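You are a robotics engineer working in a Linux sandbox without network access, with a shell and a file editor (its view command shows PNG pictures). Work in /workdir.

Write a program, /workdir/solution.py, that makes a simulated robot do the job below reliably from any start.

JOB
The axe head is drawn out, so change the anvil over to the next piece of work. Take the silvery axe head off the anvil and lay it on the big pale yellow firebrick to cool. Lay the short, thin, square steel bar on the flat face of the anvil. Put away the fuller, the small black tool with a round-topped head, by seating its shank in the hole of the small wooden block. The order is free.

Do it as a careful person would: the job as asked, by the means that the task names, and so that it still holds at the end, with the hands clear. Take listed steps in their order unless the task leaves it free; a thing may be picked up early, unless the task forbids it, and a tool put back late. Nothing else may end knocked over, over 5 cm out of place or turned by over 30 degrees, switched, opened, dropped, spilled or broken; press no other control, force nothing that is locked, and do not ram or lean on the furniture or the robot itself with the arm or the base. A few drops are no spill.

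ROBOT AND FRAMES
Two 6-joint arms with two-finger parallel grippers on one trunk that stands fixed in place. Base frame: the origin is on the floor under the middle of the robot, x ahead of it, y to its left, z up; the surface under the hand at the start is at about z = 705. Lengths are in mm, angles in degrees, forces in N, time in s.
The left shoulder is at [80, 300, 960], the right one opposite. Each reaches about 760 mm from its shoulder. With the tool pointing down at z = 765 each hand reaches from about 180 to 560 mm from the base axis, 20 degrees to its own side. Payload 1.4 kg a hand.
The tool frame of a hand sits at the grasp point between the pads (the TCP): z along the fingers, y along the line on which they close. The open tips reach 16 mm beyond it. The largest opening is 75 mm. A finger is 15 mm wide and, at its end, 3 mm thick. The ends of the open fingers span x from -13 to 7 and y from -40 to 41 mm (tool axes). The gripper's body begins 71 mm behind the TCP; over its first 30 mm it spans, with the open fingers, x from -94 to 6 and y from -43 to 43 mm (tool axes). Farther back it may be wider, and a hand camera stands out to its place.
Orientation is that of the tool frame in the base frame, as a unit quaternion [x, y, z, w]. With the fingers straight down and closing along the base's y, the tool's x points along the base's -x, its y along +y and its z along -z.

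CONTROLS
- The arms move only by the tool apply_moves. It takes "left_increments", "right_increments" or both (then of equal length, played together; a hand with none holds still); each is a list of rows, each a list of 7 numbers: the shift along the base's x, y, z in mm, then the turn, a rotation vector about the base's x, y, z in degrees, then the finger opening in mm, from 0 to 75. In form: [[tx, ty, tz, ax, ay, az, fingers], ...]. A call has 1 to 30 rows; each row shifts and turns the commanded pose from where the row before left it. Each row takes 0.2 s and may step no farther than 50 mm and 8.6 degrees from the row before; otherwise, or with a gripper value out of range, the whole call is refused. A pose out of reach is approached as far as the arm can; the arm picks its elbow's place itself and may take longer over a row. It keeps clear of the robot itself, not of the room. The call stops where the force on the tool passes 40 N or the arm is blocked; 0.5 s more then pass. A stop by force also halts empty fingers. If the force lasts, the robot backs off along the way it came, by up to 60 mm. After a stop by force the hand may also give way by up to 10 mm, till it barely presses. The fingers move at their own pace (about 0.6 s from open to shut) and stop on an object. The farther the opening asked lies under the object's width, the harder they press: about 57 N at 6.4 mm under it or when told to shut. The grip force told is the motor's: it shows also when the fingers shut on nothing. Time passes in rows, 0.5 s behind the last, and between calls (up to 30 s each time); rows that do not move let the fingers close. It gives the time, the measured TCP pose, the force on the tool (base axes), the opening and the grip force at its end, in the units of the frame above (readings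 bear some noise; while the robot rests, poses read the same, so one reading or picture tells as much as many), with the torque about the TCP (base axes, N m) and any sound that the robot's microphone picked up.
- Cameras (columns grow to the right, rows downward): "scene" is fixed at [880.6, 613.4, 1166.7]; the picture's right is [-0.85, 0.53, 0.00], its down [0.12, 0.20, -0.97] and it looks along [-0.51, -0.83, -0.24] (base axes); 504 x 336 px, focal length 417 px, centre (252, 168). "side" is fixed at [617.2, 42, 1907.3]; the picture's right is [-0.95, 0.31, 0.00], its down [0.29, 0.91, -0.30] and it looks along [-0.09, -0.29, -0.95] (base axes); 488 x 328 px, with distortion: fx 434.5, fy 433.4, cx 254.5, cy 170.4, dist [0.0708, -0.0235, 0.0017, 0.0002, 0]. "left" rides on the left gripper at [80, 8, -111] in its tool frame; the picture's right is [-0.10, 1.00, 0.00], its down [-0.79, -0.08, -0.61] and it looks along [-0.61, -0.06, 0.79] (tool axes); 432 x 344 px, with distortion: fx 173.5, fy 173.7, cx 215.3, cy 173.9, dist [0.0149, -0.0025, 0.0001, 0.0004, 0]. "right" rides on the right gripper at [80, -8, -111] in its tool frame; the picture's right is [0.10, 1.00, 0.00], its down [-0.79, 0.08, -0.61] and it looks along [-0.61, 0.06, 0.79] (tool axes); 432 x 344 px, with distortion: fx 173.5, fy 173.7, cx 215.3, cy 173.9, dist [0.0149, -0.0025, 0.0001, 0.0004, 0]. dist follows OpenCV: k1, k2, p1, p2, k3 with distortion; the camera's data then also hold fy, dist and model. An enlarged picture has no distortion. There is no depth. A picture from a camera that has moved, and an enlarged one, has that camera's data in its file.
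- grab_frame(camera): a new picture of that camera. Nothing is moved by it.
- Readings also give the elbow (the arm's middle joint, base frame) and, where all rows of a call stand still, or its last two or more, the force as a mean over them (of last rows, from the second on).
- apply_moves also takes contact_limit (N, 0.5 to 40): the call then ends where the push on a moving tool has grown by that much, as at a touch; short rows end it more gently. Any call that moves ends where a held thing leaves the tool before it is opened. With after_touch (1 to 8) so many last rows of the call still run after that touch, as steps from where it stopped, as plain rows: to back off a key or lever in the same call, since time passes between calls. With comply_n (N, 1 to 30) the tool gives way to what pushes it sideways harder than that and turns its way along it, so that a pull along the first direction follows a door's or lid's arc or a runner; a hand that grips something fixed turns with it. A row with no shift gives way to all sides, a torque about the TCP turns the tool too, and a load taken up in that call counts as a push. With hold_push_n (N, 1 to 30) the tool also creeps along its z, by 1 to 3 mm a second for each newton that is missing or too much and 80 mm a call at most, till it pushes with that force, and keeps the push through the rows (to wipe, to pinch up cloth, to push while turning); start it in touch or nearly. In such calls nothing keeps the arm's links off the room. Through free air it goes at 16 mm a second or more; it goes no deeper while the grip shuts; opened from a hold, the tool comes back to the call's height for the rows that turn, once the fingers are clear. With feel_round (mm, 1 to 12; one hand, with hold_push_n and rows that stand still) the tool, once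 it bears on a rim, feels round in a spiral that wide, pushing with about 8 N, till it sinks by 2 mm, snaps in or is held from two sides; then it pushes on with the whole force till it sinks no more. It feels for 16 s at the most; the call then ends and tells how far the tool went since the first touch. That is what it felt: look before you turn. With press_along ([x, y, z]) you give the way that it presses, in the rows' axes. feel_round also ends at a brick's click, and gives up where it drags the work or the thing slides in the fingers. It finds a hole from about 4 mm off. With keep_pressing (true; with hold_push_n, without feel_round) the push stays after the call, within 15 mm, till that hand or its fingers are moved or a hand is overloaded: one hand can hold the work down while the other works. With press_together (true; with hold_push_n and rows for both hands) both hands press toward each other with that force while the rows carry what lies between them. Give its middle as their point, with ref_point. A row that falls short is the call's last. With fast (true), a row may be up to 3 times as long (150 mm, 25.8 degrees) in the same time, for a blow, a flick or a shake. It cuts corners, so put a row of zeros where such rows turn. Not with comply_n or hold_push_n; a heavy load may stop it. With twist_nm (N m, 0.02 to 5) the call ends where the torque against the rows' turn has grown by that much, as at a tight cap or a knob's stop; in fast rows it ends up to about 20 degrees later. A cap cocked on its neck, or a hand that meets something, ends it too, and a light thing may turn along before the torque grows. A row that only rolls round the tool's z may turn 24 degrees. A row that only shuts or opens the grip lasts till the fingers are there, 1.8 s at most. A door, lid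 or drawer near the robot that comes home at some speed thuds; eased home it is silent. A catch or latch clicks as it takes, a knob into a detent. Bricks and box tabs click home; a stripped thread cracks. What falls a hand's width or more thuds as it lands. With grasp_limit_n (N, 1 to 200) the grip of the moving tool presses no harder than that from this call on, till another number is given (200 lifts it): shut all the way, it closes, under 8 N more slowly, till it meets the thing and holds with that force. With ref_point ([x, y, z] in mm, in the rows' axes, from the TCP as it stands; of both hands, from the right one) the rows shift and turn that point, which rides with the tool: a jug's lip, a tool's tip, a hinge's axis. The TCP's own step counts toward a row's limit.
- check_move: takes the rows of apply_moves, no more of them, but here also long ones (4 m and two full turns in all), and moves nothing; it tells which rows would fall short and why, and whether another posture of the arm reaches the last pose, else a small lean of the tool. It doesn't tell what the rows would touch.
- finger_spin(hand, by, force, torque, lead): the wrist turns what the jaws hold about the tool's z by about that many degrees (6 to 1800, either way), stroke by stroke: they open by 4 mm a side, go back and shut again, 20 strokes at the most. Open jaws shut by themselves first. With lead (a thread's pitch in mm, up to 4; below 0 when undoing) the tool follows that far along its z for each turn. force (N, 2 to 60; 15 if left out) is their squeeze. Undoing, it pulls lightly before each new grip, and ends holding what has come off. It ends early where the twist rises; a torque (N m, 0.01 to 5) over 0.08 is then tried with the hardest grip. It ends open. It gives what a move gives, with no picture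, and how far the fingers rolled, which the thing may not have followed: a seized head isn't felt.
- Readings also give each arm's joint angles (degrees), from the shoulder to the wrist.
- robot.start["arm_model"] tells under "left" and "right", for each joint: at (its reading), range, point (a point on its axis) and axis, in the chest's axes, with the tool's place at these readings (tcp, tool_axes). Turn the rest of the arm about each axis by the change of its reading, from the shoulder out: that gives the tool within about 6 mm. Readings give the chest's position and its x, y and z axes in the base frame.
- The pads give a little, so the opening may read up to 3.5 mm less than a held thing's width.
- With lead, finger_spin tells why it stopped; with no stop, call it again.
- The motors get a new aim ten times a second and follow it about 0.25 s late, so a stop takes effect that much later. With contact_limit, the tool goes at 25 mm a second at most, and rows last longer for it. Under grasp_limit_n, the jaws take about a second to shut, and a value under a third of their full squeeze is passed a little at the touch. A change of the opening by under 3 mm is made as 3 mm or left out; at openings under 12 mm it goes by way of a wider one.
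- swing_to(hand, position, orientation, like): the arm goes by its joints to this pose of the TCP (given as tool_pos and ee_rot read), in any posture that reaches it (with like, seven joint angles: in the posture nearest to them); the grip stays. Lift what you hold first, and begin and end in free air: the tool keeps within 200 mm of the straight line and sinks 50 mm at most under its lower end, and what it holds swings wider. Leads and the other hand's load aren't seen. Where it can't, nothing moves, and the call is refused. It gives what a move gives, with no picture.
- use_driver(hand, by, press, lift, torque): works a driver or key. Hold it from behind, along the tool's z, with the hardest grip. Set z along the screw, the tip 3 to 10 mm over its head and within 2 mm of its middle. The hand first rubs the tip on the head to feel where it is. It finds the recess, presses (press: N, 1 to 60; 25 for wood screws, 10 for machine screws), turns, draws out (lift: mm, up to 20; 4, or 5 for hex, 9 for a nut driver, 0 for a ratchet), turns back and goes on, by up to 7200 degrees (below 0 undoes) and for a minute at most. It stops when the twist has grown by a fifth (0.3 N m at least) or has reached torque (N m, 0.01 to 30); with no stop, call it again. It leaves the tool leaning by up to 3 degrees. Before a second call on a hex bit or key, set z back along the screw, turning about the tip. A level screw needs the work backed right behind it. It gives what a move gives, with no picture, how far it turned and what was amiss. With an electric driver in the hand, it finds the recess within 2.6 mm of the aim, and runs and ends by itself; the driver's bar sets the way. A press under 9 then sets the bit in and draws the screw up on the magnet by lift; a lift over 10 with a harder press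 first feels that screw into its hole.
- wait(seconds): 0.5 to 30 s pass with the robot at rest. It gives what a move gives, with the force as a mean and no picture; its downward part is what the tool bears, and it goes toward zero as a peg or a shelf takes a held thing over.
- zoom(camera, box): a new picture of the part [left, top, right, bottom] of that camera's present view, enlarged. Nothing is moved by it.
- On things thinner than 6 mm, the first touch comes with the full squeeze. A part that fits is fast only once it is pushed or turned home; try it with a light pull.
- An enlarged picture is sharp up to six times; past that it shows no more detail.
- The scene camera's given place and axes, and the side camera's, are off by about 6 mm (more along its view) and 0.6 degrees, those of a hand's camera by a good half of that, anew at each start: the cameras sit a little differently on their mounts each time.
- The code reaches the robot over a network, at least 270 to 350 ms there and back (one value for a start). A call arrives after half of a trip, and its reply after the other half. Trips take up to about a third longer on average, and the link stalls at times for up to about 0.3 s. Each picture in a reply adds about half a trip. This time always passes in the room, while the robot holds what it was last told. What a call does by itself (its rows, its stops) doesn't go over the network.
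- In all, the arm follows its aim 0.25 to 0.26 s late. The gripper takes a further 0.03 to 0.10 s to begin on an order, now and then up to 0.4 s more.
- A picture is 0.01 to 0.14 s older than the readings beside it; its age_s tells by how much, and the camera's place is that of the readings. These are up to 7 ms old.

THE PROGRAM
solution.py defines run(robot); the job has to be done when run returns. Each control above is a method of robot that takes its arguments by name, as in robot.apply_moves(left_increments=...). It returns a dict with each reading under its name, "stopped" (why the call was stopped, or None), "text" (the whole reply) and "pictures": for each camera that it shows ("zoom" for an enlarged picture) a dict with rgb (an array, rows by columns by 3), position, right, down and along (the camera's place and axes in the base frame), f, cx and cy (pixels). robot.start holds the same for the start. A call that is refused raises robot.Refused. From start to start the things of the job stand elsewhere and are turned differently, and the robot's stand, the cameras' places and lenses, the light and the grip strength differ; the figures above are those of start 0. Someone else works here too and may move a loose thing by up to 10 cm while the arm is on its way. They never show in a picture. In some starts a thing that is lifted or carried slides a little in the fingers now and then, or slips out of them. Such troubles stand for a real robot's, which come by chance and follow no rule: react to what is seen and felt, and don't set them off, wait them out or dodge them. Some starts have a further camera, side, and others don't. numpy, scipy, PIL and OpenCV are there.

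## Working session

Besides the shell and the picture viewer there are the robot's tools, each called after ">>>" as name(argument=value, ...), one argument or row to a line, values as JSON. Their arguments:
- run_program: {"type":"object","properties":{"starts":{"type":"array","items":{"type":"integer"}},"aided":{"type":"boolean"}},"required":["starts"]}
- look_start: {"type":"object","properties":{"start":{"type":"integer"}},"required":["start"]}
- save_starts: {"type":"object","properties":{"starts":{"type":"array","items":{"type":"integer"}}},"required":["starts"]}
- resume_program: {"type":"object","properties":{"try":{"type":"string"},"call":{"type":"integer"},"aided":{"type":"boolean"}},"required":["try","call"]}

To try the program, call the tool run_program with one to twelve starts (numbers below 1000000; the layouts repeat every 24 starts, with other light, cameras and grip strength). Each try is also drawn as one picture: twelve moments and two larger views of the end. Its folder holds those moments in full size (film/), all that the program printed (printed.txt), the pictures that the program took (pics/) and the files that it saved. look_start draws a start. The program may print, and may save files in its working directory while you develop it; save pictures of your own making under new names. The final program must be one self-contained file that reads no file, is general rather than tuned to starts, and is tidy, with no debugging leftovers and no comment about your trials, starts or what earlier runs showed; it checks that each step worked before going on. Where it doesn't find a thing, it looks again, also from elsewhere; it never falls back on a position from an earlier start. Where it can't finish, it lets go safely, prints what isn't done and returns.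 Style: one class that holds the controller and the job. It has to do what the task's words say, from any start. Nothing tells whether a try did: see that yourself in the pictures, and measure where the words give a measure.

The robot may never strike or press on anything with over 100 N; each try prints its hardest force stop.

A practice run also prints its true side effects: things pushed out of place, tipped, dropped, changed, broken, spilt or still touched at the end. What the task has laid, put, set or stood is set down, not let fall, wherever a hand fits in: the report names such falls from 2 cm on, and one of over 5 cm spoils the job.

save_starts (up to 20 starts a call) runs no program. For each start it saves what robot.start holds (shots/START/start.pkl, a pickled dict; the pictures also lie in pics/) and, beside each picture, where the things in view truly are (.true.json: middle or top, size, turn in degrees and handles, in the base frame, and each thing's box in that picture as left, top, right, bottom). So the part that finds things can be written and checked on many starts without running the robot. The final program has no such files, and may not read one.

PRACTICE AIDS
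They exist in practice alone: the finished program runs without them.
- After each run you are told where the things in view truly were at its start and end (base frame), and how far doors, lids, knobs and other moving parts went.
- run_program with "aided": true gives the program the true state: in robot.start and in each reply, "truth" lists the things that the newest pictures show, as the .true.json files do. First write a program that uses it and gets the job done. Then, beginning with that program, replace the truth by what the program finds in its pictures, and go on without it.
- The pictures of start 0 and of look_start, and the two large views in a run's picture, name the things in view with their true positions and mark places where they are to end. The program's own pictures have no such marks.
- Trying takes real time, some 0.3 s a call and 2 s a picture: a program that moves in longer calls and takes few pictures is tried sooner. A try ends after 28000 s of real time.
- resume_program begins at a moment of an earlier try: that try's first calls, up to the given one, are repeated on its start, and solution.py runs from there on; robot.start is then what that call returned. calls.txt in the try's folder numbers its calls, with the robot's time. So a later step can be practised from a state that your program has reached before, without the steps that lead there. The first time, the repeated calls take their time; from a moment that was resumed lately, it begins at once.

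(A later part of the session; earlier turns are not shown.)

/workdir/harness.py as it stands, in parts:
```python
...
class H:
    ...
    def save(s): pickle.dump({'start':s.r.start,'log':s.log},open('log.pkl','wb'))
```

View /workdir/pics/m104.png

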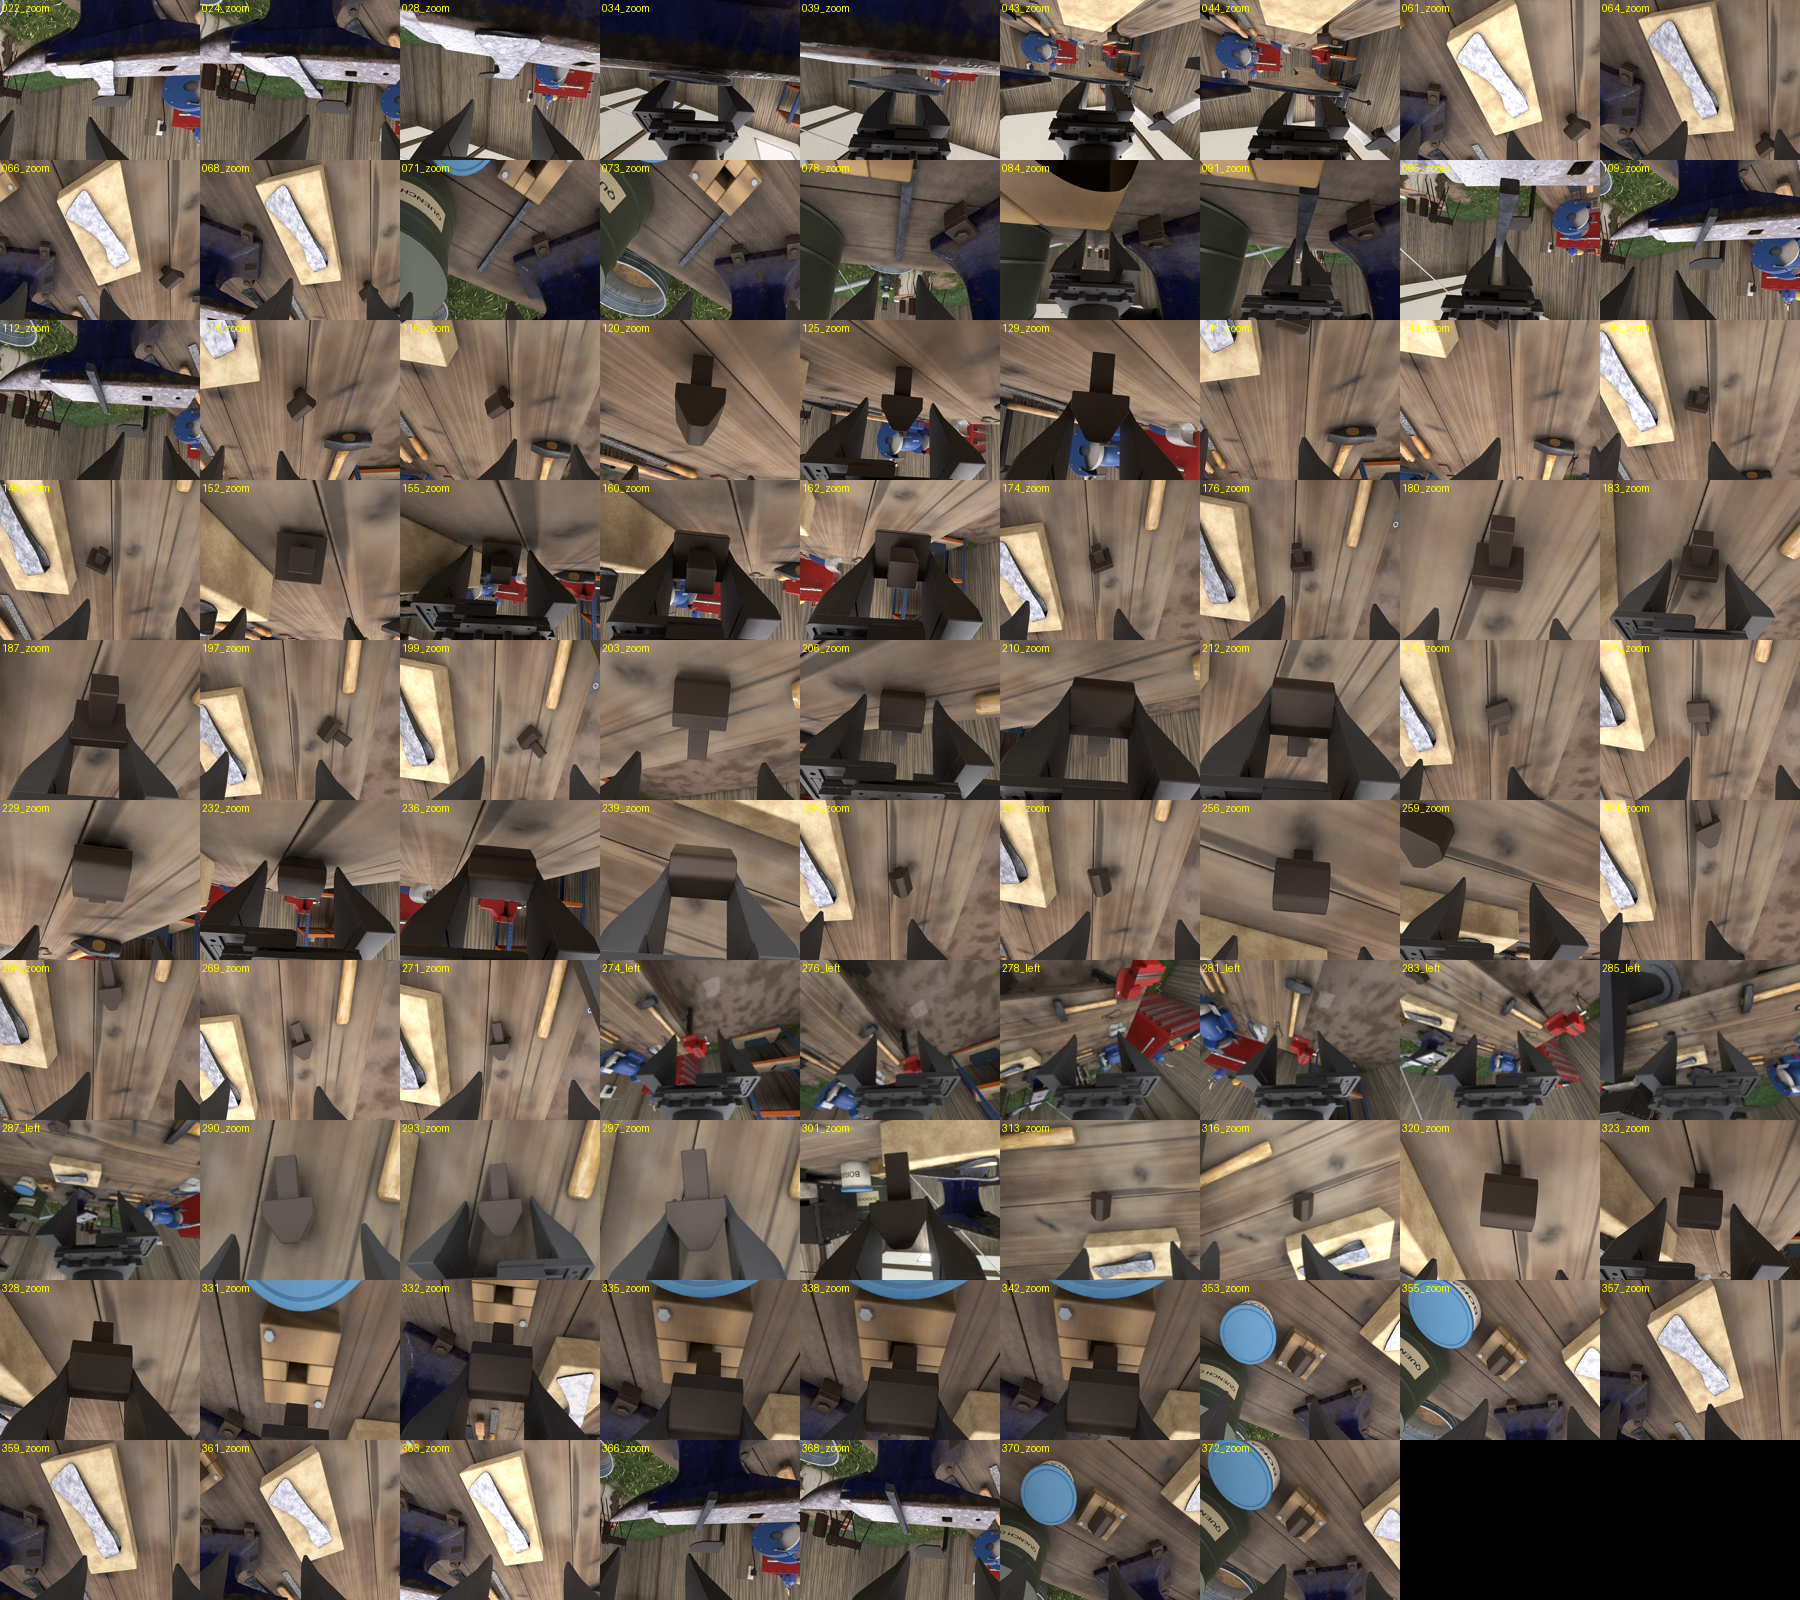

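View /workdir/pics/m98.png

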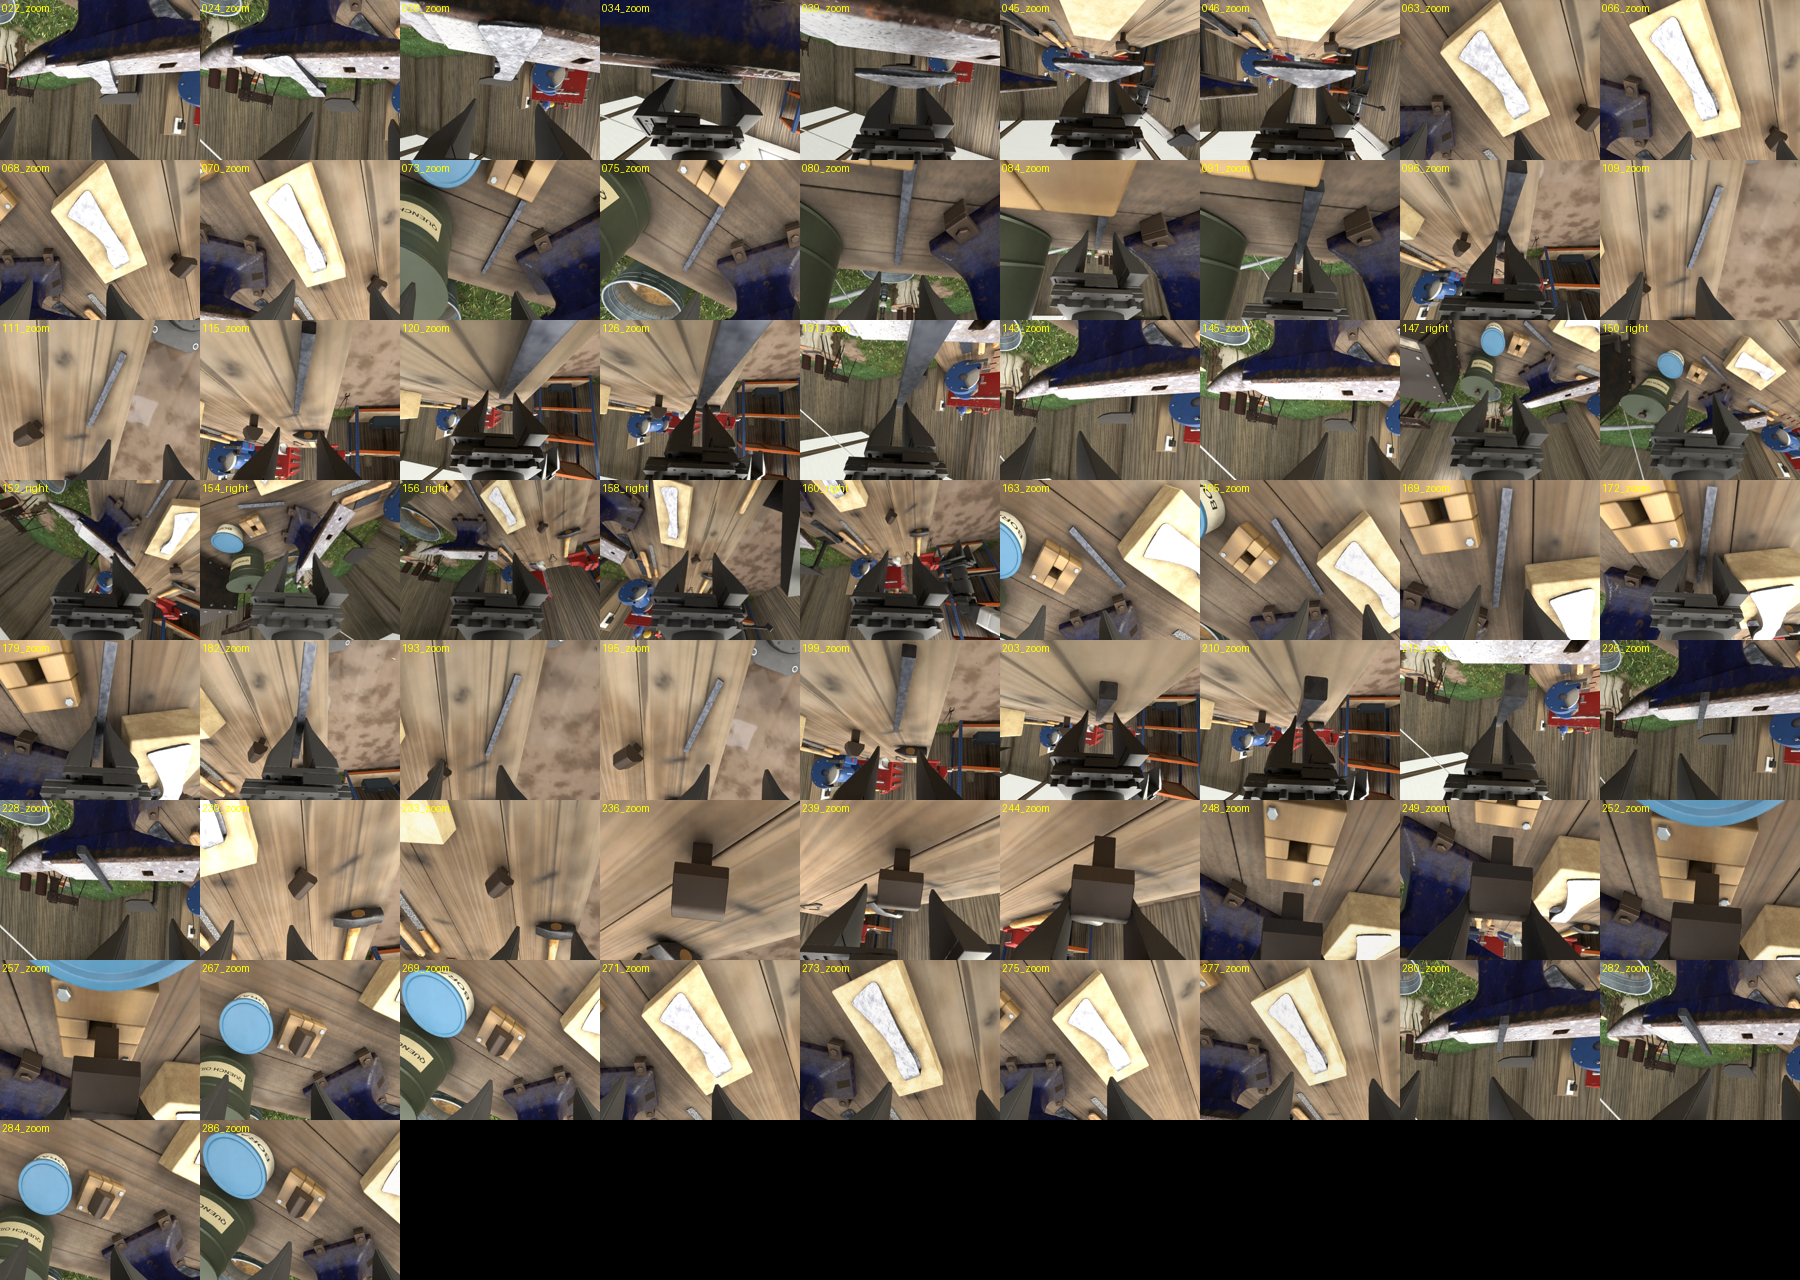

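View /workdir/pics/m91.png

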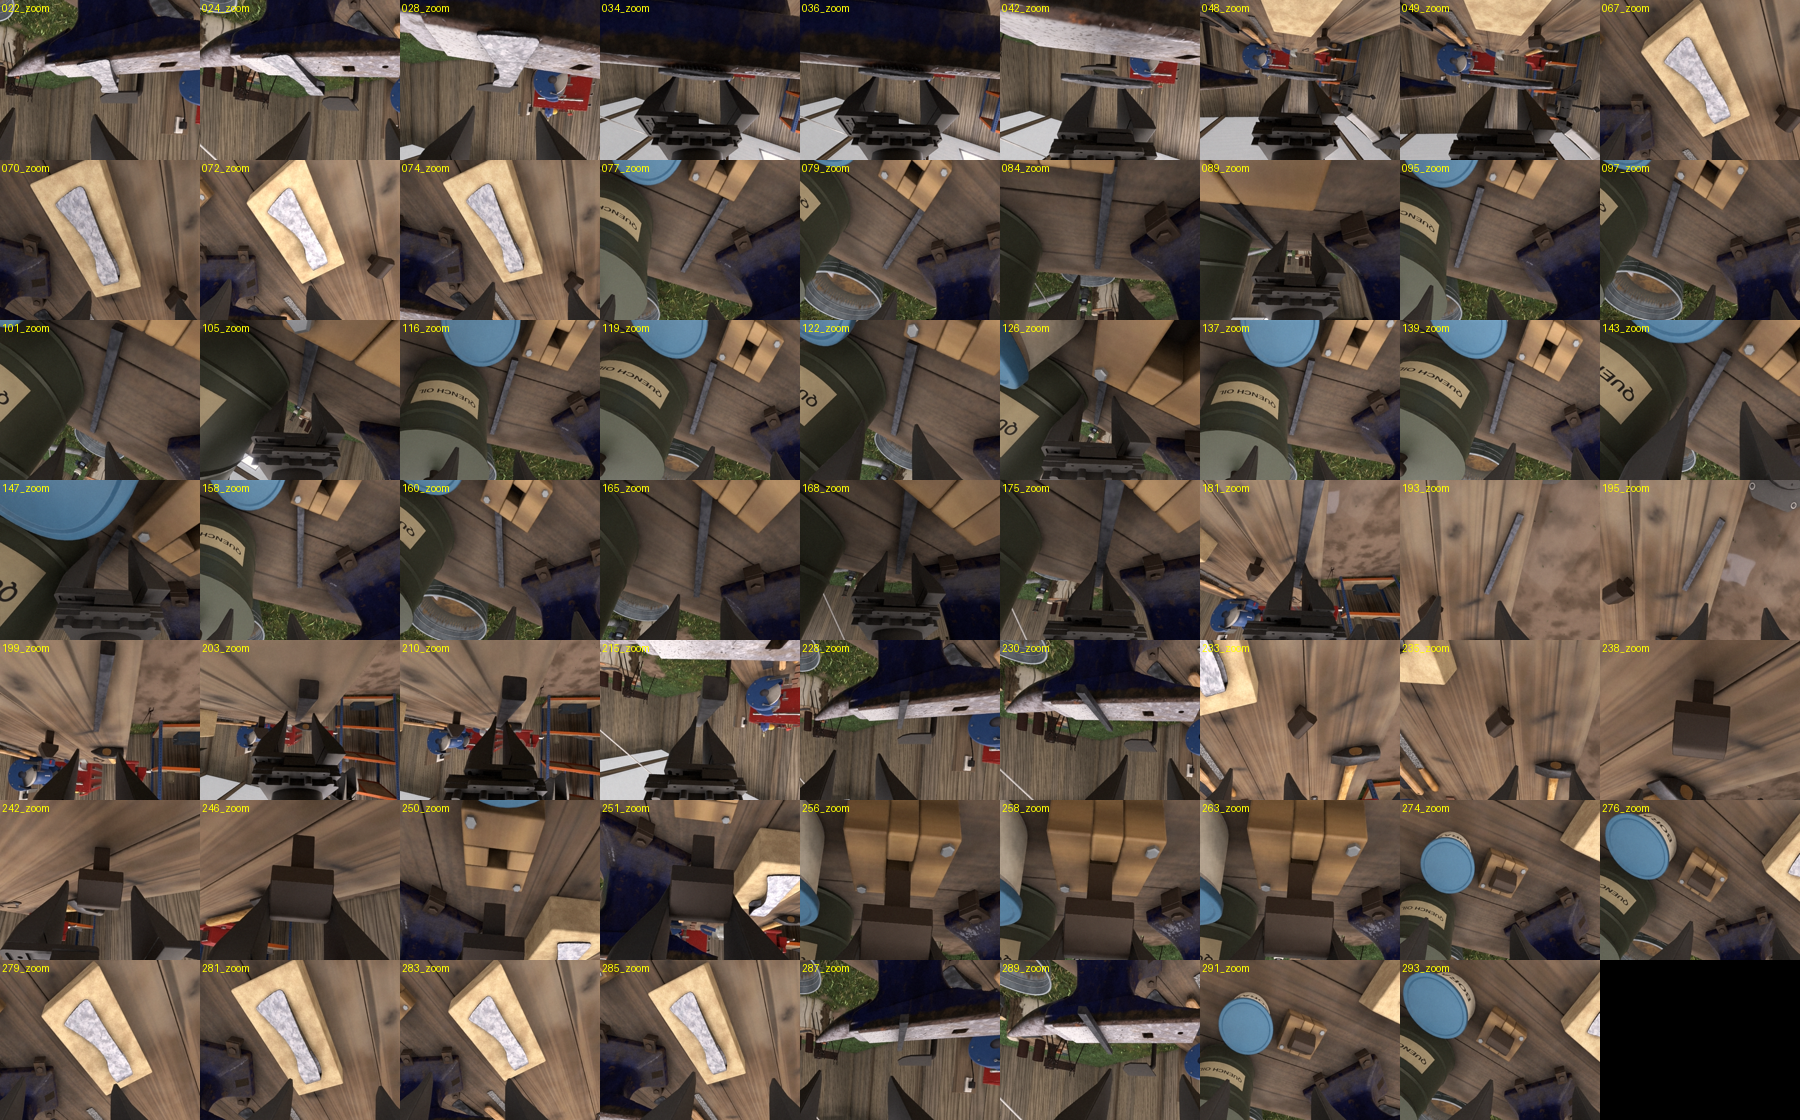

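```bash
cd /workdir; python - <<'EOF'
from PIL import Image, ImageDraw
import glob,os
ns=[91,96,109,111,115,120,126,131,199,203,210,215]
im=Image.new('RGB',(432*4,344*3))
for i,n in enumerate(ns):
    f=glob.glob(f'runs/038_start98/pics/{n:03d}_*.png')[0]
    p=Image.open(f).convert('RGB').resize((432,344)); ImageDraw.Draw(p).text((2,2),os.path.basename(f),fill=(255,255,0)); im.paste(p,(i%4*432,i//4*344))
im.save('pics/b98.png')
EOF
sed -n 70,135p runs/038_start98/calls.txt | tr '\n' ';'; cat runs/038_start98/pics/131_zoom.json; echo; sed -n '1195,1475p' solution.py
```

```text
70 258.1 s apply_moves;71 264.9 s apply_moves;72 270.0 s apply_moves;73 270.4 s zoom;74 273.7 s apply_moves;75 278.6 s apply_moves;76 285.4 s apply_moves;77 288.4 s apply_moves;78 291.4 s apply_moves;79 292.9 s apply_moves;80 294.8 s apply_moves;81 300.4 s apply_moves;82 304.9 s apply_moves;83 305.3 s zoom;84 308.1 s apply_moves;85 308.4 s zoom;86 323.3 s apply_moves;87 328.2 s apply_moves;88 328.6 s zoom;89 335.7 s apply_moves;90 342.6 s apply_moves;91 343.6 s apply_moves;92 344.0 s zoom;93 346.0 s apply_moves;94 350.9 s apply_moves;95 352.7 s apply_moves;96 355.0 s apply_moves;97 359.8 s apply_moves;98 360.1 s zoom;99 367.7 s apply_moves;100 374.6 s apply_moves;101 376.4 s apply_moves;102 376.7 s zoom;103 380.8 s apply_moves;104 385.6 s apply_moves;105 392.4 s apply_moves;106 396.9 s apply_moves;107 400.2 s apply_moves;108 401.7 s apply_moves;109 404.0 s apply_moves;110 408.8 s apply_moves;111 413.2 s apply_moves;112 413.6 s zoom;113 416.8 s apply_moves;114 417.1 s zoom;115 433.8 s apply_moves;116 434.2 s grab_frame;117 436.9 s apply_moves;118 437.3 s grab_frame;119 441.4 s apply_moves;120 441.8 s grab_frame;121 447.6 s apply_moves;122 447.9 s grab_frame;123 452.6 s apply_moves;124 453.1 s grab_frame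;125 456.4 s apply_moves;126 456.8 s grab_frame;127 459.8 s apply_moves;128 460.2 s grab_frame;129 477.7 s apply_moves;130 478.0 s zoom;131 481.6 s apply_moves;132 481.9 s zoom;133 494.8 s apply_moves;134 499.6 s apply_moves;135 500.0 s zoom;{"position": [544.9, -404.4, 1038.7], "right": [-0.0416, 0.9937, -0.1035], "down": [-0.0598, 0.1009, 0.9931], "along": [0.9973, 0.0475, 0.0552], "f": 196.1, "cx": 212.7, "cy": 192.8, "age_s": 0.107}

    # ------------------------------------------------------------ planning

    def goals(self, thing):
        """The poses in which a thing may be let go for good, and what each costs."""
        if thing is self.axe:
            top = self.brick.frame @ pose(self.brick.shape.size[2] * Z)
            goals = [(top @ spin(Z, yaw + end) @ pose(along * X) @ rest, abs(yaw) / 15 + abs(along) / 25)
                     for end, yaw, along, rest in product((0, 180), range(-20, 21, 10), (-24, -12, 0, 12, 24), thing.shape.rests)]
        elif thing is self.bar:
            goals = [(self.anvil.frame @ pose(across * Y + (6 + 38 * np.tan(np.radians(abs(tilt)))) * Z, yaw * Z) @ spin(Y, tilt),
                      (tilt / 7) ** 2 / 2 + abs(across) / 12)
                     for yaw, tilt, across in product(range(0, 360, 10), range(-15, 16, 3), (-10, 0, 10))]
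        else:
            goals = [(self.block.frame @ pose((BLOCK_TOP - SHANK + short) * Z, yaw * Z), short / 8)
                     for yaw, short in product(range(0, 360, 90), (0, 4, 8, 12))]
        return map(np.array, zip(*goals))

    def stops(self, thing):
        """Poses on free spots of the bench where a thing may be laid down for a new grip, and their costs."""
        points = grid(MAP_LOW, MAP_HIGH, MAP_STEP, BENCH_Z)
        free = (room_at(self.others(thing), points + 10 * Z) > 8) & (self.unknown < BENCH_Z + 12)
        room = np.minimum(ndimage.distance_transform_edt(free) * MAP_STEP, 80 + thing.shape.size[0] / 2)
        spots = [points.reshape(-1, 3)[np.argmax(4 * room - np.linalg.norm(points - [x, y, BENCH_Z], axis=-1))]
                 for x, y in ((400, 0), (380, -150))]
        stops = [(pose(spot, yaw * Z) @ rest @ spin(Z, flip), 2.0 * (thing is self.fuller and i == 0))
                 for spot, yaw, (i, rest), flip in product(spots, range(0, 360, 30), enumerate(thing.shape.lays), (0, 180))]
        return map(np.array, zip(*stops))

    def goal_costs(self, arm, thing, grasps):
        """The goals, and what each costs with each grasp; the fuller's shank has to be seen well from above."""
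        goals, extras = self.goals(thing)
        extras[room_at(self.others(thing), placed(goals, thing.shape.middle)) < -2] = np.inf
        costs = extras[:, None] + self.strain(arm, thing, goals[:, None] @ grasps)
        if thing is self.fuller:
            elevation = np.degrees(np.arcsin(unit(placed(grasps, arm.mount[:3, 3]))[:, 2]))
            costs += np.minimum(((elevation - 48) / 20) ** 2, 6)
        return goals, costs

    def strain(self, arm, thing, tools):
        return awkwardness(arm, tools, thing.shape, self.others(thing), self.unknown)

    def plan(self, thing):
        """The arm and grasp of the cheapest way to a goal, and what the way on from each stop costs."""
        shape, (stops, extras) = thing.shape, self.stops(thing)
        effort = REGRASP + shape.costs + np.array([[0 if arm.survey else 2] for arm in self.arms])
        tools = skewed_grasps(thing)
        picks = effort[:, None] + shape.skew_costs[:, None] + [self.strain(arm, thing, tools) for arm in self.arms]
        for arm, missed in thing.misses:
            apart = np.linalg.norm(turn_between(missed, tools), axis=-1)
            apart += np.linalg.norm((tools - missed)[..., :3, 3], axis=-1) / 2
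            picks[int(arm is self.arms[1])] += 3 * np.exp(-(apart / 20) ** 2)
        direct = best = np.array([self.goal_costs(arm, thing, shape.grasps)[1].min(0) for arm in self.arms])
        onward = np.full(len(stops), np.inf)
        if (picks[:, 0] + direct).min() > 2 * REGRASP + 2:
            via = np.array([self.strain(arm, thing, stops[:, None] @ shape.grasps) for arm in self.arms])
            for _ in range(3):
                onward = extras + (via + (effort + best)[:, None]).min((0, 2))
                best = np.minimum(direct, (via + onward[:, None]).min(1))
        costs = picks + best[:, None]
        from_above = (tools[0, :, 2, 2] < -0.5) & (np.abs(tools[0, :, 2, 1]) < 0.5) & (middle_of(thing)[2] < BENCH_Z + 55)
        costs[:, 1:] = picks[:, 1:] + 3 * REGRASP + best[:, from_above].min(initial=np.inf)
        if np.isinf(costs.min()):
            return None
        hand, skew, grasp = np.unravel_index(costs.argmin(), costs.shape)
        return Record(arm=self.arms[hand], approach=inverse(thing.frame) @ tools[skew, grasp], grasp=shape.grasps[grasp],
                      width=shape.widths[grasp], skewed=skew > 0, stops=stops, onward=np.minimum(onward, 50 + extras))

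    def destination(self, step, aside):
        """The cheapest pose in which the held thing can be let go, and whether that is a goal or a stop."""
        arm, grasp = step.arm, inverse(step.arm.held)
        goals, costs = self.goal_costs(arm, arm.thing, grasp[None])
        frames = np.concatenate([goals, step.stops])
        costs = np.concatenate([costs[:, 0] + 100 * aside, step.onward + self.strain(arm, arm.thing, step.stops @ grasp)])
        costs += np.linalg.norm(turn_between(self.carried(arm), frames), axis=1) / 90
        costs += np.linalg.norm((self.carried(arm) - frames)[:, :2, 3], axis=1) / 400
        if np.isinf(costs.min()):
            return self.below(arm), False
        return frames[costs.argmin()], costs.argmin() < len(goals)

    # ------------------------------------------------------------ handling

    def let_go(self, arm, opening):
        """Open the fingers without a jerk and draw them back."""
        arm.thing, arm.load = None, 0.0
        self.slide(arm, self.tool(arm))
        self.fingers(arm, opening)
        self.slide(arm, backed_off(self.tool(arm)), 10)

    def reach_for(self, thing, step, trusted):
        """Bring the open fingers round a thing that close looks show, or that is trusted to be there."""
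        arm, width = step.arm, thing.shape.size.max() + 70
        if not arm.survey:
            self.survey(arm)
        arm.opening, stand_off = thing.shape.opening, backed_off(thing.frame @ step.approach)
        if not (self.travel(arm, stand_off) and self.settle(arm, stand_off, 4)):
            return False
        if not (self.recognise(thing, self.look(arm, middle_of(thing), width), 12) or trusted):
            return False
        tool, thing.touched = self.unsunk(thing, thing.frame, 3) @ step.approach, True
        self.slide(arm, tool @ pose(-22 * Z))
        self.slide(arm, pose(-6 * (thing is self.bar) * Z) @ tool, shake=True)
        arrived = np.linalg.norm((self.tool(arm) - tool)[:3, 3]) < TOUCH
        sight = np.linspace(self.camera(arm, arm.mount)[:3, 3], middle_of(thing), 30)
        trusted |= unit(sight[0] - sight[-1])[2] < 0.25 or room_at(self.others(thing), sight[:-5]).min() < 2  # no fair look
        if not (arrived and (self.recognise(thing, self.look(arm, middle_of(thing), 1.3 * width), 4) or trusted)):
            self.let_go(arm, arm.opening)
            return False
        if thing is self.bar:  # narrowed fingers get further down on a thin thing
            self.fingers(arm, 24)
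            self.slide(arm, pose(-(10 if step.skewed else 7) * Z) @ tool, shake=True)
        return True

    def pick(self, thing, step):
        """Grasp the thing between the fingers and lift it; a skewed grasp only draws it clear."""
        arm = step.arm
        arm.held = inverse(step.grasp)
        arm.held[[0, 2], 3] = (inverse(self.tool(arm)) @ thing.frame)[[0, 2], 3]
        self.fingers(arm, 0)
        square = abs(arm.gap - step.width) < 0.3 * step.width + 2
        if step.skewed and arm.gap > EMPTY:
            return self.draw_clear(thing, step, square)
        if not square:
            return self.let_go(arm, thing.shape.opening)
        arm.thing, thing.frame = thing, None
        self.slide(arm, self.tool(arm), load=thing.shape.kg)
        self.slide(arm, pose(LIFT * Z) @ self.tool(arm), 6)

    def draw_clear(self, thing, step, square):
        """Draw the gripped thing along the bench to where a plain grasp is easy; if square, it has turned to the fingers."""
        arm, tool, shifts = step.arm, self.tool(step.arm), grid((-120, -120), (121, 121), 20).reshape(-1, 3)
        yaw = angle_about(Z, (thing.frame @ step.grasp)[:3, 1], tool[:3, 1]) * square
        gripped = self.unsunk(thing, spin(Z, yaw, tool[:3, 3]) @ thing.frame)
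        frames, points = pose(shifts) @ gripped, placed(gripped, thing.shape.middles[::3])
        ways = np.linspace(0 * shifts, shifts, 10, axis=1)[:, :, None] + 6 * Z
        rooms = room_at(self.others(thing), ways + np.concatenate([points, self.extent(arm, tool[None])[0]]), NO_FLOOR).min(-1)
        costs = np.min([self.strain(hand, thing, frames[:, None] @ thing.shape.grasps).min(1) for hand in self.arms], axis=0)
        costs = ndimage.gaussian_filter(np.minimum(costs, 20).reshape(13, 13), 0.8).ravel() + np.linalg.norm(shifts, axis=1) / 50
        costs += 2 * np.maximum(np.minimum(rooms[:, 0], 10) - rooms.min(1), 0)
        costs += np.clip(-clearance(self.unknown, points + ways[:, -1] + 12 * Z), 0, 40).mean(1) / 4
        best = np.argmin(costs + 20 * (joint_margins(arm, pose(shifts) @ tool)[0].min(1) < 3))
        self.slide(arm, pose(8 * Z) @ tool, 3)
        self.slide(arm, pose(shifts[best] + 6 * Z) @ tool, 5)
        thing.frame = frames[best]
        self.let_go(arm, thing.shape.opening)

    def below(self, arm):
        """The pose in which the held thing would come to rest straight below the hand."""
        frames = pose(np.outer(range(0, -500, -4), Z)) @ self.carried(arm)
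        return frames[np.argmax(room_at(self.others(), placed(frames[:, None], arm.thing.shape.middles)).min(1) < 2)]

    def holds(self, arm):
        """Whether the thing is still in the hand; one that has slipped out is thought to lie below it."""
        if arm.thing and arm.gap < EMPTY:
            arm.thing.frame, arm.thing.fallen = self.below(arm), True
            self.let_go(arm, arm.thing.shape.opening)
        return arm.thing is not None

    def release(self, arm):
        """Give the held thing's weight to what it rests on, and let it go."""
        if self.holds(arm):
            self.slide(arm, pose(-6 * Z) @ self.tool(arm), 3, load=0.0)
            arm.thing.frame, arm.thing.fallen = self.carried(arm), False
            self.let_go(arm, arm.thing.shape.opening)

    def carry(self, arm, frame, within=None):
        """Bring the held thing to a pose in free air; tells whether it got there."""
        goal = frame @ inverse(arm.held)
        return self.travel(arm, goal) and (within is None or self.settle(arm, goal, within)) and arm.gap >= EMPTY

    def put(self, step):
        """Set the held thing down at a goal, or else at a stop, and let it go."""
        arm, thing = step.arm, step.arm.thing
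        stand = {"axe": self.brick, "fuller": self.block}.get(thing.name)
        for attempt in range(7):
            if not self.holds(arm) or self.time > TIME_LIMIT:
                return
            self.refit_held(arm)
            goal, final = self.destination(step, attempt > 3)
            if not self.carry(arm, pose(OVERLOOK * Z) @ goal):
                continue
            if final and stand and not self.recognise(stand, self.look(arm, middle_of(stand), stand.shape.size[0] + 90), 12):
                self.find(stand, [arm])
                if attempt < 2:
                    continue
            self.refit_held(arm)
            goal, final = self.destination(step, attempt > 3)
            if (self.seat if final and thing is self.fuller else self.lay)(arm, goal):
                return self.release(arm)

    def lay(self, arm, goal):
        """Lower the held thing till the arm is felt to stay behind; tells whether it rests."""
        if self.carry(arm, pose(22 * Z) @ goal, 3):
            for depth in range(8, 60, 8):
                aim = pose(-depth * Z) @ goal @ inverse(arm.held)
                moved = self.slide(arm, aim, 3, shake=True)
                if not moved or (self.tool(arm) - aim)[2, 3] > 4:
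                    return True
        return False

    def sight_shank(self, arm):
        """Where the end of the fuller's shank is seen to be, from the mouth of the block's hole."""
        view = self.look(arm, placed(self.block.frame, (BLOCK_TOP + 10) * Z), 130)
        self.refit_held(arm, view)
        view.clear = view.past_hand * clear_of(view, self.fuller.shape.body, self.carried(arm))
        self.recognise(self.block, view, 4)
        return self.carried(arm)[:3, 3] - placed(self.block.frame, BLOCK_TOP * Z)

    def seat(self, arm, goal):
        """Line the shank up with the hole by sight and lower it in; tells whether it went in.

        Pressed on the rim, the shank slides outward from the shoulder, so it comes down a little short of the hole.
        """
        seated = inverse(self.block.frame) @ goal
        outward = unit((goal[:3, 3] - arm.base) * (X + Y))
        axes = np.array([outward, np.cross(Z, outward), Z])

        def tool_for(end):
            return pose(end @ axes + (BLOCK_TOP - seated[2, 3]) * Z) @ self.block.frame @ seated @ inverse(arm.held)

        if not self.carry(arm, tool_for([-4, 0, 13]) @ arm.held, 3):
            return False
        for short, aside in ((4, 0), (6, 0), (4, 1.6), (4, -1.6), (7, 3.2), (7, -3.2)):
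            for _ in range(4):
                end = axes @ self.sight_shank(arm)
                if (np.abs(end - [-short, aside, 5]) < [1.6, 0.8, 3.5]).all():
                    break
                if not self.settle(arm, tool_for([-short, aside, 6]), 0.8):
                    return False
            if not self.slide(arm, tool_for([-2, aside, -14]), 1.5, shake=True):
                return False
            if self.tool(arm)[2, 3] < tool_for([0, 0, -7])[2, 3]:
                self.slide(arm, tool_for([0, 0, seated[2, 3] - BLOCK_TOP]), 4, shake=True)
                return True
            self.slide(arm, pose(12 * Z) @ self.tool(arm), 4)
        return False

    # ------------------------------------------------------------ the job

    def in_place(self, thing):
        if thing is self.fuller:
            seat = placed(inverse(self.block.frame), thing.frame[:3, 3]) - (BLOCK_TOP - SHANK) * Z
            return np.abs(seat).max() < 9 and thing.frame[2, 2] > 0.98
        stand, leeway = (self.brick, (45, 25)) if thing is self.axe else (self.anvil, (55, 22))
        local = placed(inverse(stand.frame), middle_of(thing))
        return (np.abs(local[:2]) < leeway).all() and -12 < local[2] - stand.shape.corners[:, 2].max() < 25

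    def shift(self, thing):
        """Bring a thing to its place; tells whether it is seen there.  One that has fallen there is set down afresh."""
        before, deadline = None, min(self.time + PATIENCE, TIME_LIMIT)
        while True:
            if thing is self.axe and thing.touched:
                self.find(self.brick, self.arms)
            if not self.find(thing, self.arms):
                return False
            if self.in_place(thing) and not thing.fallen:
                return True
            step = self.plan(thing) if self.time < deadline else None
            if step is None:
                return False
            trusted, before = before is not None and np.linalg.norm(middle_of(thing) - before) < 10, middle_of(thing)
            tool, self.checked = thing.frame @ step.approach, False
            if self.reach_for(thing, step, trusted):
                self.pick(thing, step)
            if self.holds(step.arm):
                self.put(step)
                self.empty(step.arm)
            else:
                thing.misses.append((step.arm, tool))

    def empty(self, arm):
        """Set down, where it is, whatever the hand still holds."""
        if self.holds(arm):
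            self.lay(arm, self.below(arm))
            self.release(arm)

    def run(self):
        """Go through the three things until a round finds nothing more to handle."""
        undone = work = [self.axe, self.bar, self.fuller]
        try:
            for _ in range(3 if self.find_stands() else 0):
```

View /workdir/pics/b98.png

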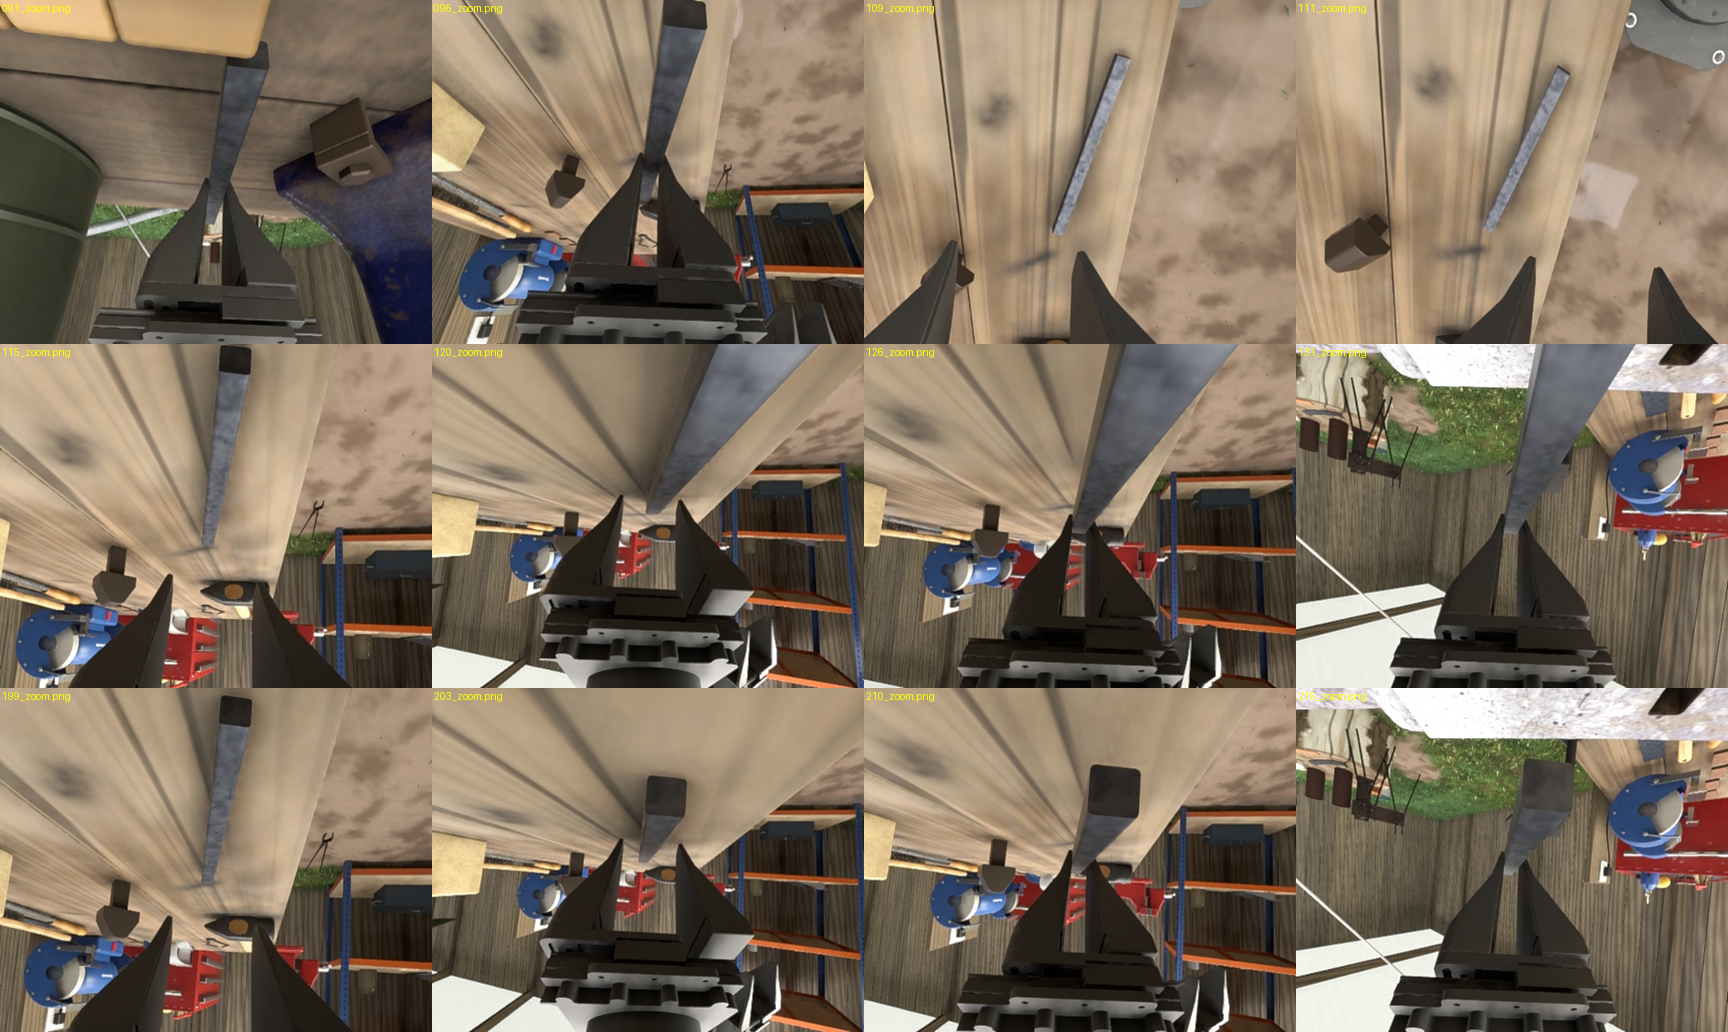

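```bash
cd /workdir; sed -n '1005,1194p' solution.py
```

```text
    # ------------------------------------------------------------ looking

    def camera(self, arm, mount):
        return self.tool(arm) @ mount @ pose(arm.error[12:15], arm.error[15:])

    def carried(self, arm):
        """The pose of the held thing."""
        return self.tool(arm) @ arm.held

    def look(self, arm, at=None, width=None):
        """A view from the arm at rest, enlarged to show a width around a place if one is given."""
        for _ in range(4):
            if at is None:
                reply = self.robot.grab_frame(camera=arm.name)
            else:
                wide = view_from(arm.picture, self.camera(arm, arm.mount))
                size = np.array(wide.rgb.shape[1::-1])
                half = size / 2 * np.clip(width * wide.f / max(placed(inverse(wide.pose), at)[2], 50) / size[1], 1 / 6, 1)
                middle = np.clip(project(wide, at), half, size - half)
                reply = self.robot.zoom(camera=arm.name, box=[int(v) for v in (*(middle - half), *(middle + half))])
            picture, = reply["pictures"].values()
            if np.linalg.norm(placed(arm.read, arm.mount[:3, 3]) - picture["position"]) < 1.5:
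                break
            self.note(self.robot.wait(seconds=0.6))
        mount = inverse(arm.read) @ reported_camera(picture)
        view = view_from(picture, self.camera(arm, mount))
        view.clear = view.past_hand = clear_of(view, hand_solids(arm.gap), self.tool(arm))
        if arm.thing:
            view.clear = view.clear * clear_of(view, arm.thing.shape.body, self.carried(arm))
        view.bench, view.q, view.mount, view.load = arm.bench, arm.q, mount, arm.load
        return view

    def link(self, arm, view, gate):
        """Add a view to those that calibrate the arm, unless they are plenty."""
        if len(arm.stations) >= MOST_STATIONS:
            return view
        view.rays, view.marks = find_features(view)
        view.slack = np.zeros(6)
        for index, other in enumerate(arm.stations):
            pairs = match_features(other, view, gate)
            arm.pairs = np.concatenate([arm.pairs, pairs])
            arm.links = np.concatenate([arm.links, np.tile([index, len(arm.stations)], (len(pairs), 1))])
        arm.stations.append(view)
        return view

    def survey(self, arm):
        """Look over the bench from above, and calibrate the arm on what is seen."""
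        arm.survey = []
        for stand in SURVEY:
            self.travel(arm, self.perch(arm, *stand))
            arm.survey.append(self.link(arm, self.look(arm), 0.1 if arm.bench is None else 0.02))
        calibrate(arm, (0.04, 0.02, 0.01, 0.006, 0.004, 0.003, 0.002, 0.002, 0.0015, 0.0015))
        arm.bench = bench_tone(arm.survey)
        for view in arm.survey:
            view.bench = arm.bench

    def inspect(self, arm, place, width):
        """Enlarged views of a place from two sides."""
        if not arm.survey:
            self.survey(arm)
        bearing = angle_about(Z, X, place - arm.base) * -np.sign(arm.base[1])
        for side in (-9, 9):
            stands = np.array([self.perch(arm, np.clip(bearing + side, -35, 70), *stand)
                               for stand in product(range(280, 500, 25), (270, 320), range(0, 60, 5))])
            local = placed(inverse(stands @ arm.mount), place)
            costs = np.abs(local[:, 1] / np.maximum(local[:, 2], 1) + 0.35) + np.abs(np.linalg.norm(local, axis=1) - 300) / 400
            costs += 9 * (joint_margins(arm, stands)[0].min(1) < 4) + 9 * (self.leeway(arm, stands) < 45)
            self.travel(arm, stands[costs.argmin()])
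            view = self.link(arm, self.look(arm, place, width), 0.015)
            calibrate(arm, (0.004, 0.002, 0.0015))
            yield view

    # ------------------------------------------------------------ finding

    def in_reach(self, points):
        distance = np.min([np.linalg.norm(points - arm.base, axis=-1) for arm in self.arms], axis=0)
        return (distance < 760) & (np.linalg.norm(points[..., :2], axis=-1) > 200)

    def floors(self, thing, near, comb):
        """Where a thing may rest, around a place or anywhere in reach; comb tries the bench whatever its colour."""
        points = grid(MAP_LOW, MAP_HIGH, 4.0) if near is None else grid(near - 240, near + 240, 4.0)
        allowed = self.in_reach(points + BENCH_Z * Z) & (near is None or np.linalg.norm((points - near)[..., :2], axis=-1) < 170)
        floors = []
        if thing.touched or thing is not self.axe or near is not None:
            bench = points + (BENCH_Z + thing.shape.level) * Z
            places = [(place, 0) for place in bench[6::18, 6::18][allowed[6::18, 6::18]] if comb]
            floors.append((bench, allowed, thing.shape.rests, RESTING, places))
            if thing.touched and thing.shape.leans:
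                floors.append((bench, allowed, thing.shape.leans, LEANING, []))
        for stand in (self.brick, self.anvil) if thing.touched else ():
            top = placed(stand.frame, stand.shape.middle + stand.shape.size[2] / 2 * Z)
            outside = np.abs(placed(inverse(stand.frame), points) - stand.shape.middle) - stand.shape.size / 2
            floors.append((points + top[2] * Z, allowed & (outside[..., :2].max(-1) < 30), thing.shape.rests, RESTING, []))
        if thing is self.axe:  # it has the anvil's colour, and its eye may hang over the edge
            places = [(placed(self.anvil.frame, (x, y, 0)), 0) for x in range(-160, 90, 55) for y in (-25, 25)]
            floors.append((points + places[0][0][2] * Z, allowed, [pose(-thing.shape.middle * (X + Y))], RESTING, places))
        floors = [(points, allowed & (room_at(self.others(thing), points + 6 * Z) > 0), *more)
                  for points, allowed, *more in floors]
        return [floor for floor in floors if floor[1].any()]

    def sightings(self, thing, views, near=None, comb=False):
        """Fits of a thing to some views, the best first."""
        fits = search(thing.shape, views, self.floors(thing, near, comb), self.others(thing), 4)
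        if near is not None and thing.frame is not None:
            fits += fits_from(thing.shape, [(thing.frame, 1.05)], views, shifts_within(12), RESTING, self.others(thing))[:1]
        for fit in fits:
            fit.middle = placed(fit.frame, thing.shape.middle)
            if thing is self.axe and fit.middle[2] > BENCH_Z + 150 and abs(fit.frame[:3, 0] @ self.anvil.frame[:3, 0]) > 0.9:
                fit.score *= 0.7  # the anvil's own edges look like an axe head that lies along it
            if thing.shape.leans and abs(fit.frame[2, 2]) < 0.998 and not propped(thing.shape, fit.frame, self.others(thing)):
                fit.score *= 0.7
        fits = [fit for fit in fits if self.in_reach(fit.middle) and room_at(self.others(thing), fit.middle[None])[0] > -6]
        return sorted(fits, key=lambda fit: np.linalg.norm(fit.middle - views[0].pose[:3, 3]) / 5000 - fit.score)

    def guesses(self, thing, arms):
        """Places to look for a thing: where it was, then where the surveys show something like it."""
        if thing.frame is not None:
            yield middle_of(thing)
        for arm, afresh in product(arms, (False, True)):
            if afresh:
                self.survey(arm)
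            if afresh or arm.survey and not thing.touched:
                yield from (fit.middle for fit in self.sightings(thing, arm.survey)[:3] if fit.score > 0.6 * SURE)

    def examine(self, thing, arms, place, comb=False):
        """The best fit of a thing to close views of a place, and the fits that lie too far aside to be trusted."""
        arm = min(arms, key=lambda arm: np.linalg.norm(place - arm.base) + 300 * (not arm.survey) + 100 * arm.parked)
        views = list(self.inspect(arm, place, 330))
        for combing in (False, True)[:1 + comb]:
            fits = [fit for fit in self.sightings(thing, views, place, combing) if fit.score > 0.6 * SURE]
            best = best_of(fit for fit in fits if np.linalg.norm(fit.middle - place) < 90)
            if best.score > 1.1 * SURE or best_of(fits).score > 1.4 * SURE:
                break
        return best, [fit for fit in fits[:2] if fit.score > best.score]

    def find(self, thing, arms):
        """Look closely for a thing with any of some arms; tells whether it was found."""
        best = best_of([])
        for count, guess in enumerate(self.guesses(thing, arms)):
            fit, leads = self.examine(thing, arms, guess, thing.touched and count == 0)
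            best = best_of([best, fit])
            for lead in leads:
                if lead.score > best.score:
                    best = best_of([best, self.examine(thing, arms, lead.middle)[0]])
            if best.score > 1.1 * SURE:
                break
        if best.score < 0.9 * SURE:
            return False
        thing.frame = self.unsunk(thing, best.frame)
        return True

    def unsunk(self, thing, frame, give=0):
        """A pose raised out of what the thing rests on, but for some give."""
        sunk = -room_at(self.others(thing), placed(frame, thing.shape.middles)).min()
        return pose(np.clip(sunk - give, 0, 12) * Z) @ frame

    def spot(self, thing, arm, least):
        """Give a thing that has no place yet the one that an arm's survey shows; tells whether it has one."""
        for fit in self.sightings(thing, arm.survey)[:1] if thing.frame is None else ():
            if fit.score > least:
                thing.frame = fit.frame
        return thing.frame is not None

    def find_stands(self):
        """Survey till the brick, the block and the anvil are found, and map the bench."""
        for arm in self.arms * 2:
            self.survey(arm)
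            if all([self.spot(stand, arm, SURE) for stand in (self.brick, self.block, self.anvil)]):
                arms = [arm for arm in self.arms if arm.survey]
                for thing in self.things.values():
                    self.spot(thing, min(arms, key=lambda arm: np.linalg.norm(arm.base - middle_of(self.block))), 0.75 * SURE)
                self.unknown = carve([view for arm in arms for view in arm.survey], self.others())
                return True
        return False

    def recognise(self, thing, view, reach):
        """Fit a thing to a close view, within a reach of where it is thought to be; tells whether it is there."""
        spread = np.array([reach, reach, reach, 0.3, 0.3, reach]) / 3
        fit = fits_from(thing.shape, [(thing.frame, 1)], [view], shifts_across(view, reach), spread, self.others(thing))[0]
        if fit.score > SURE:
            thing.frame = fit.frame
        return fit.score > (0.7 * SURE if thing is self.bar else SURE)  # seen end on, the bar shows little outline

    def refit_held(self, arm, view=None):
        """Measure how the thing sits in the fingers."""
        shape, back = arm.thing.shape, inverse(self.tool(arm))
        view = view or self.look(arm, placed(self.carried(arm), shape.middle), shape.size.max() + 60)
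        in_hand = Record(**{**vars(view), "pose": back @ view.pose, "clear": view.past_hand})
        arm.held = fit_in_hand(shape, arm.held, in_hand, [Record(shape=t.shape, frame=back @ t.frame) for t in self.others()])
```

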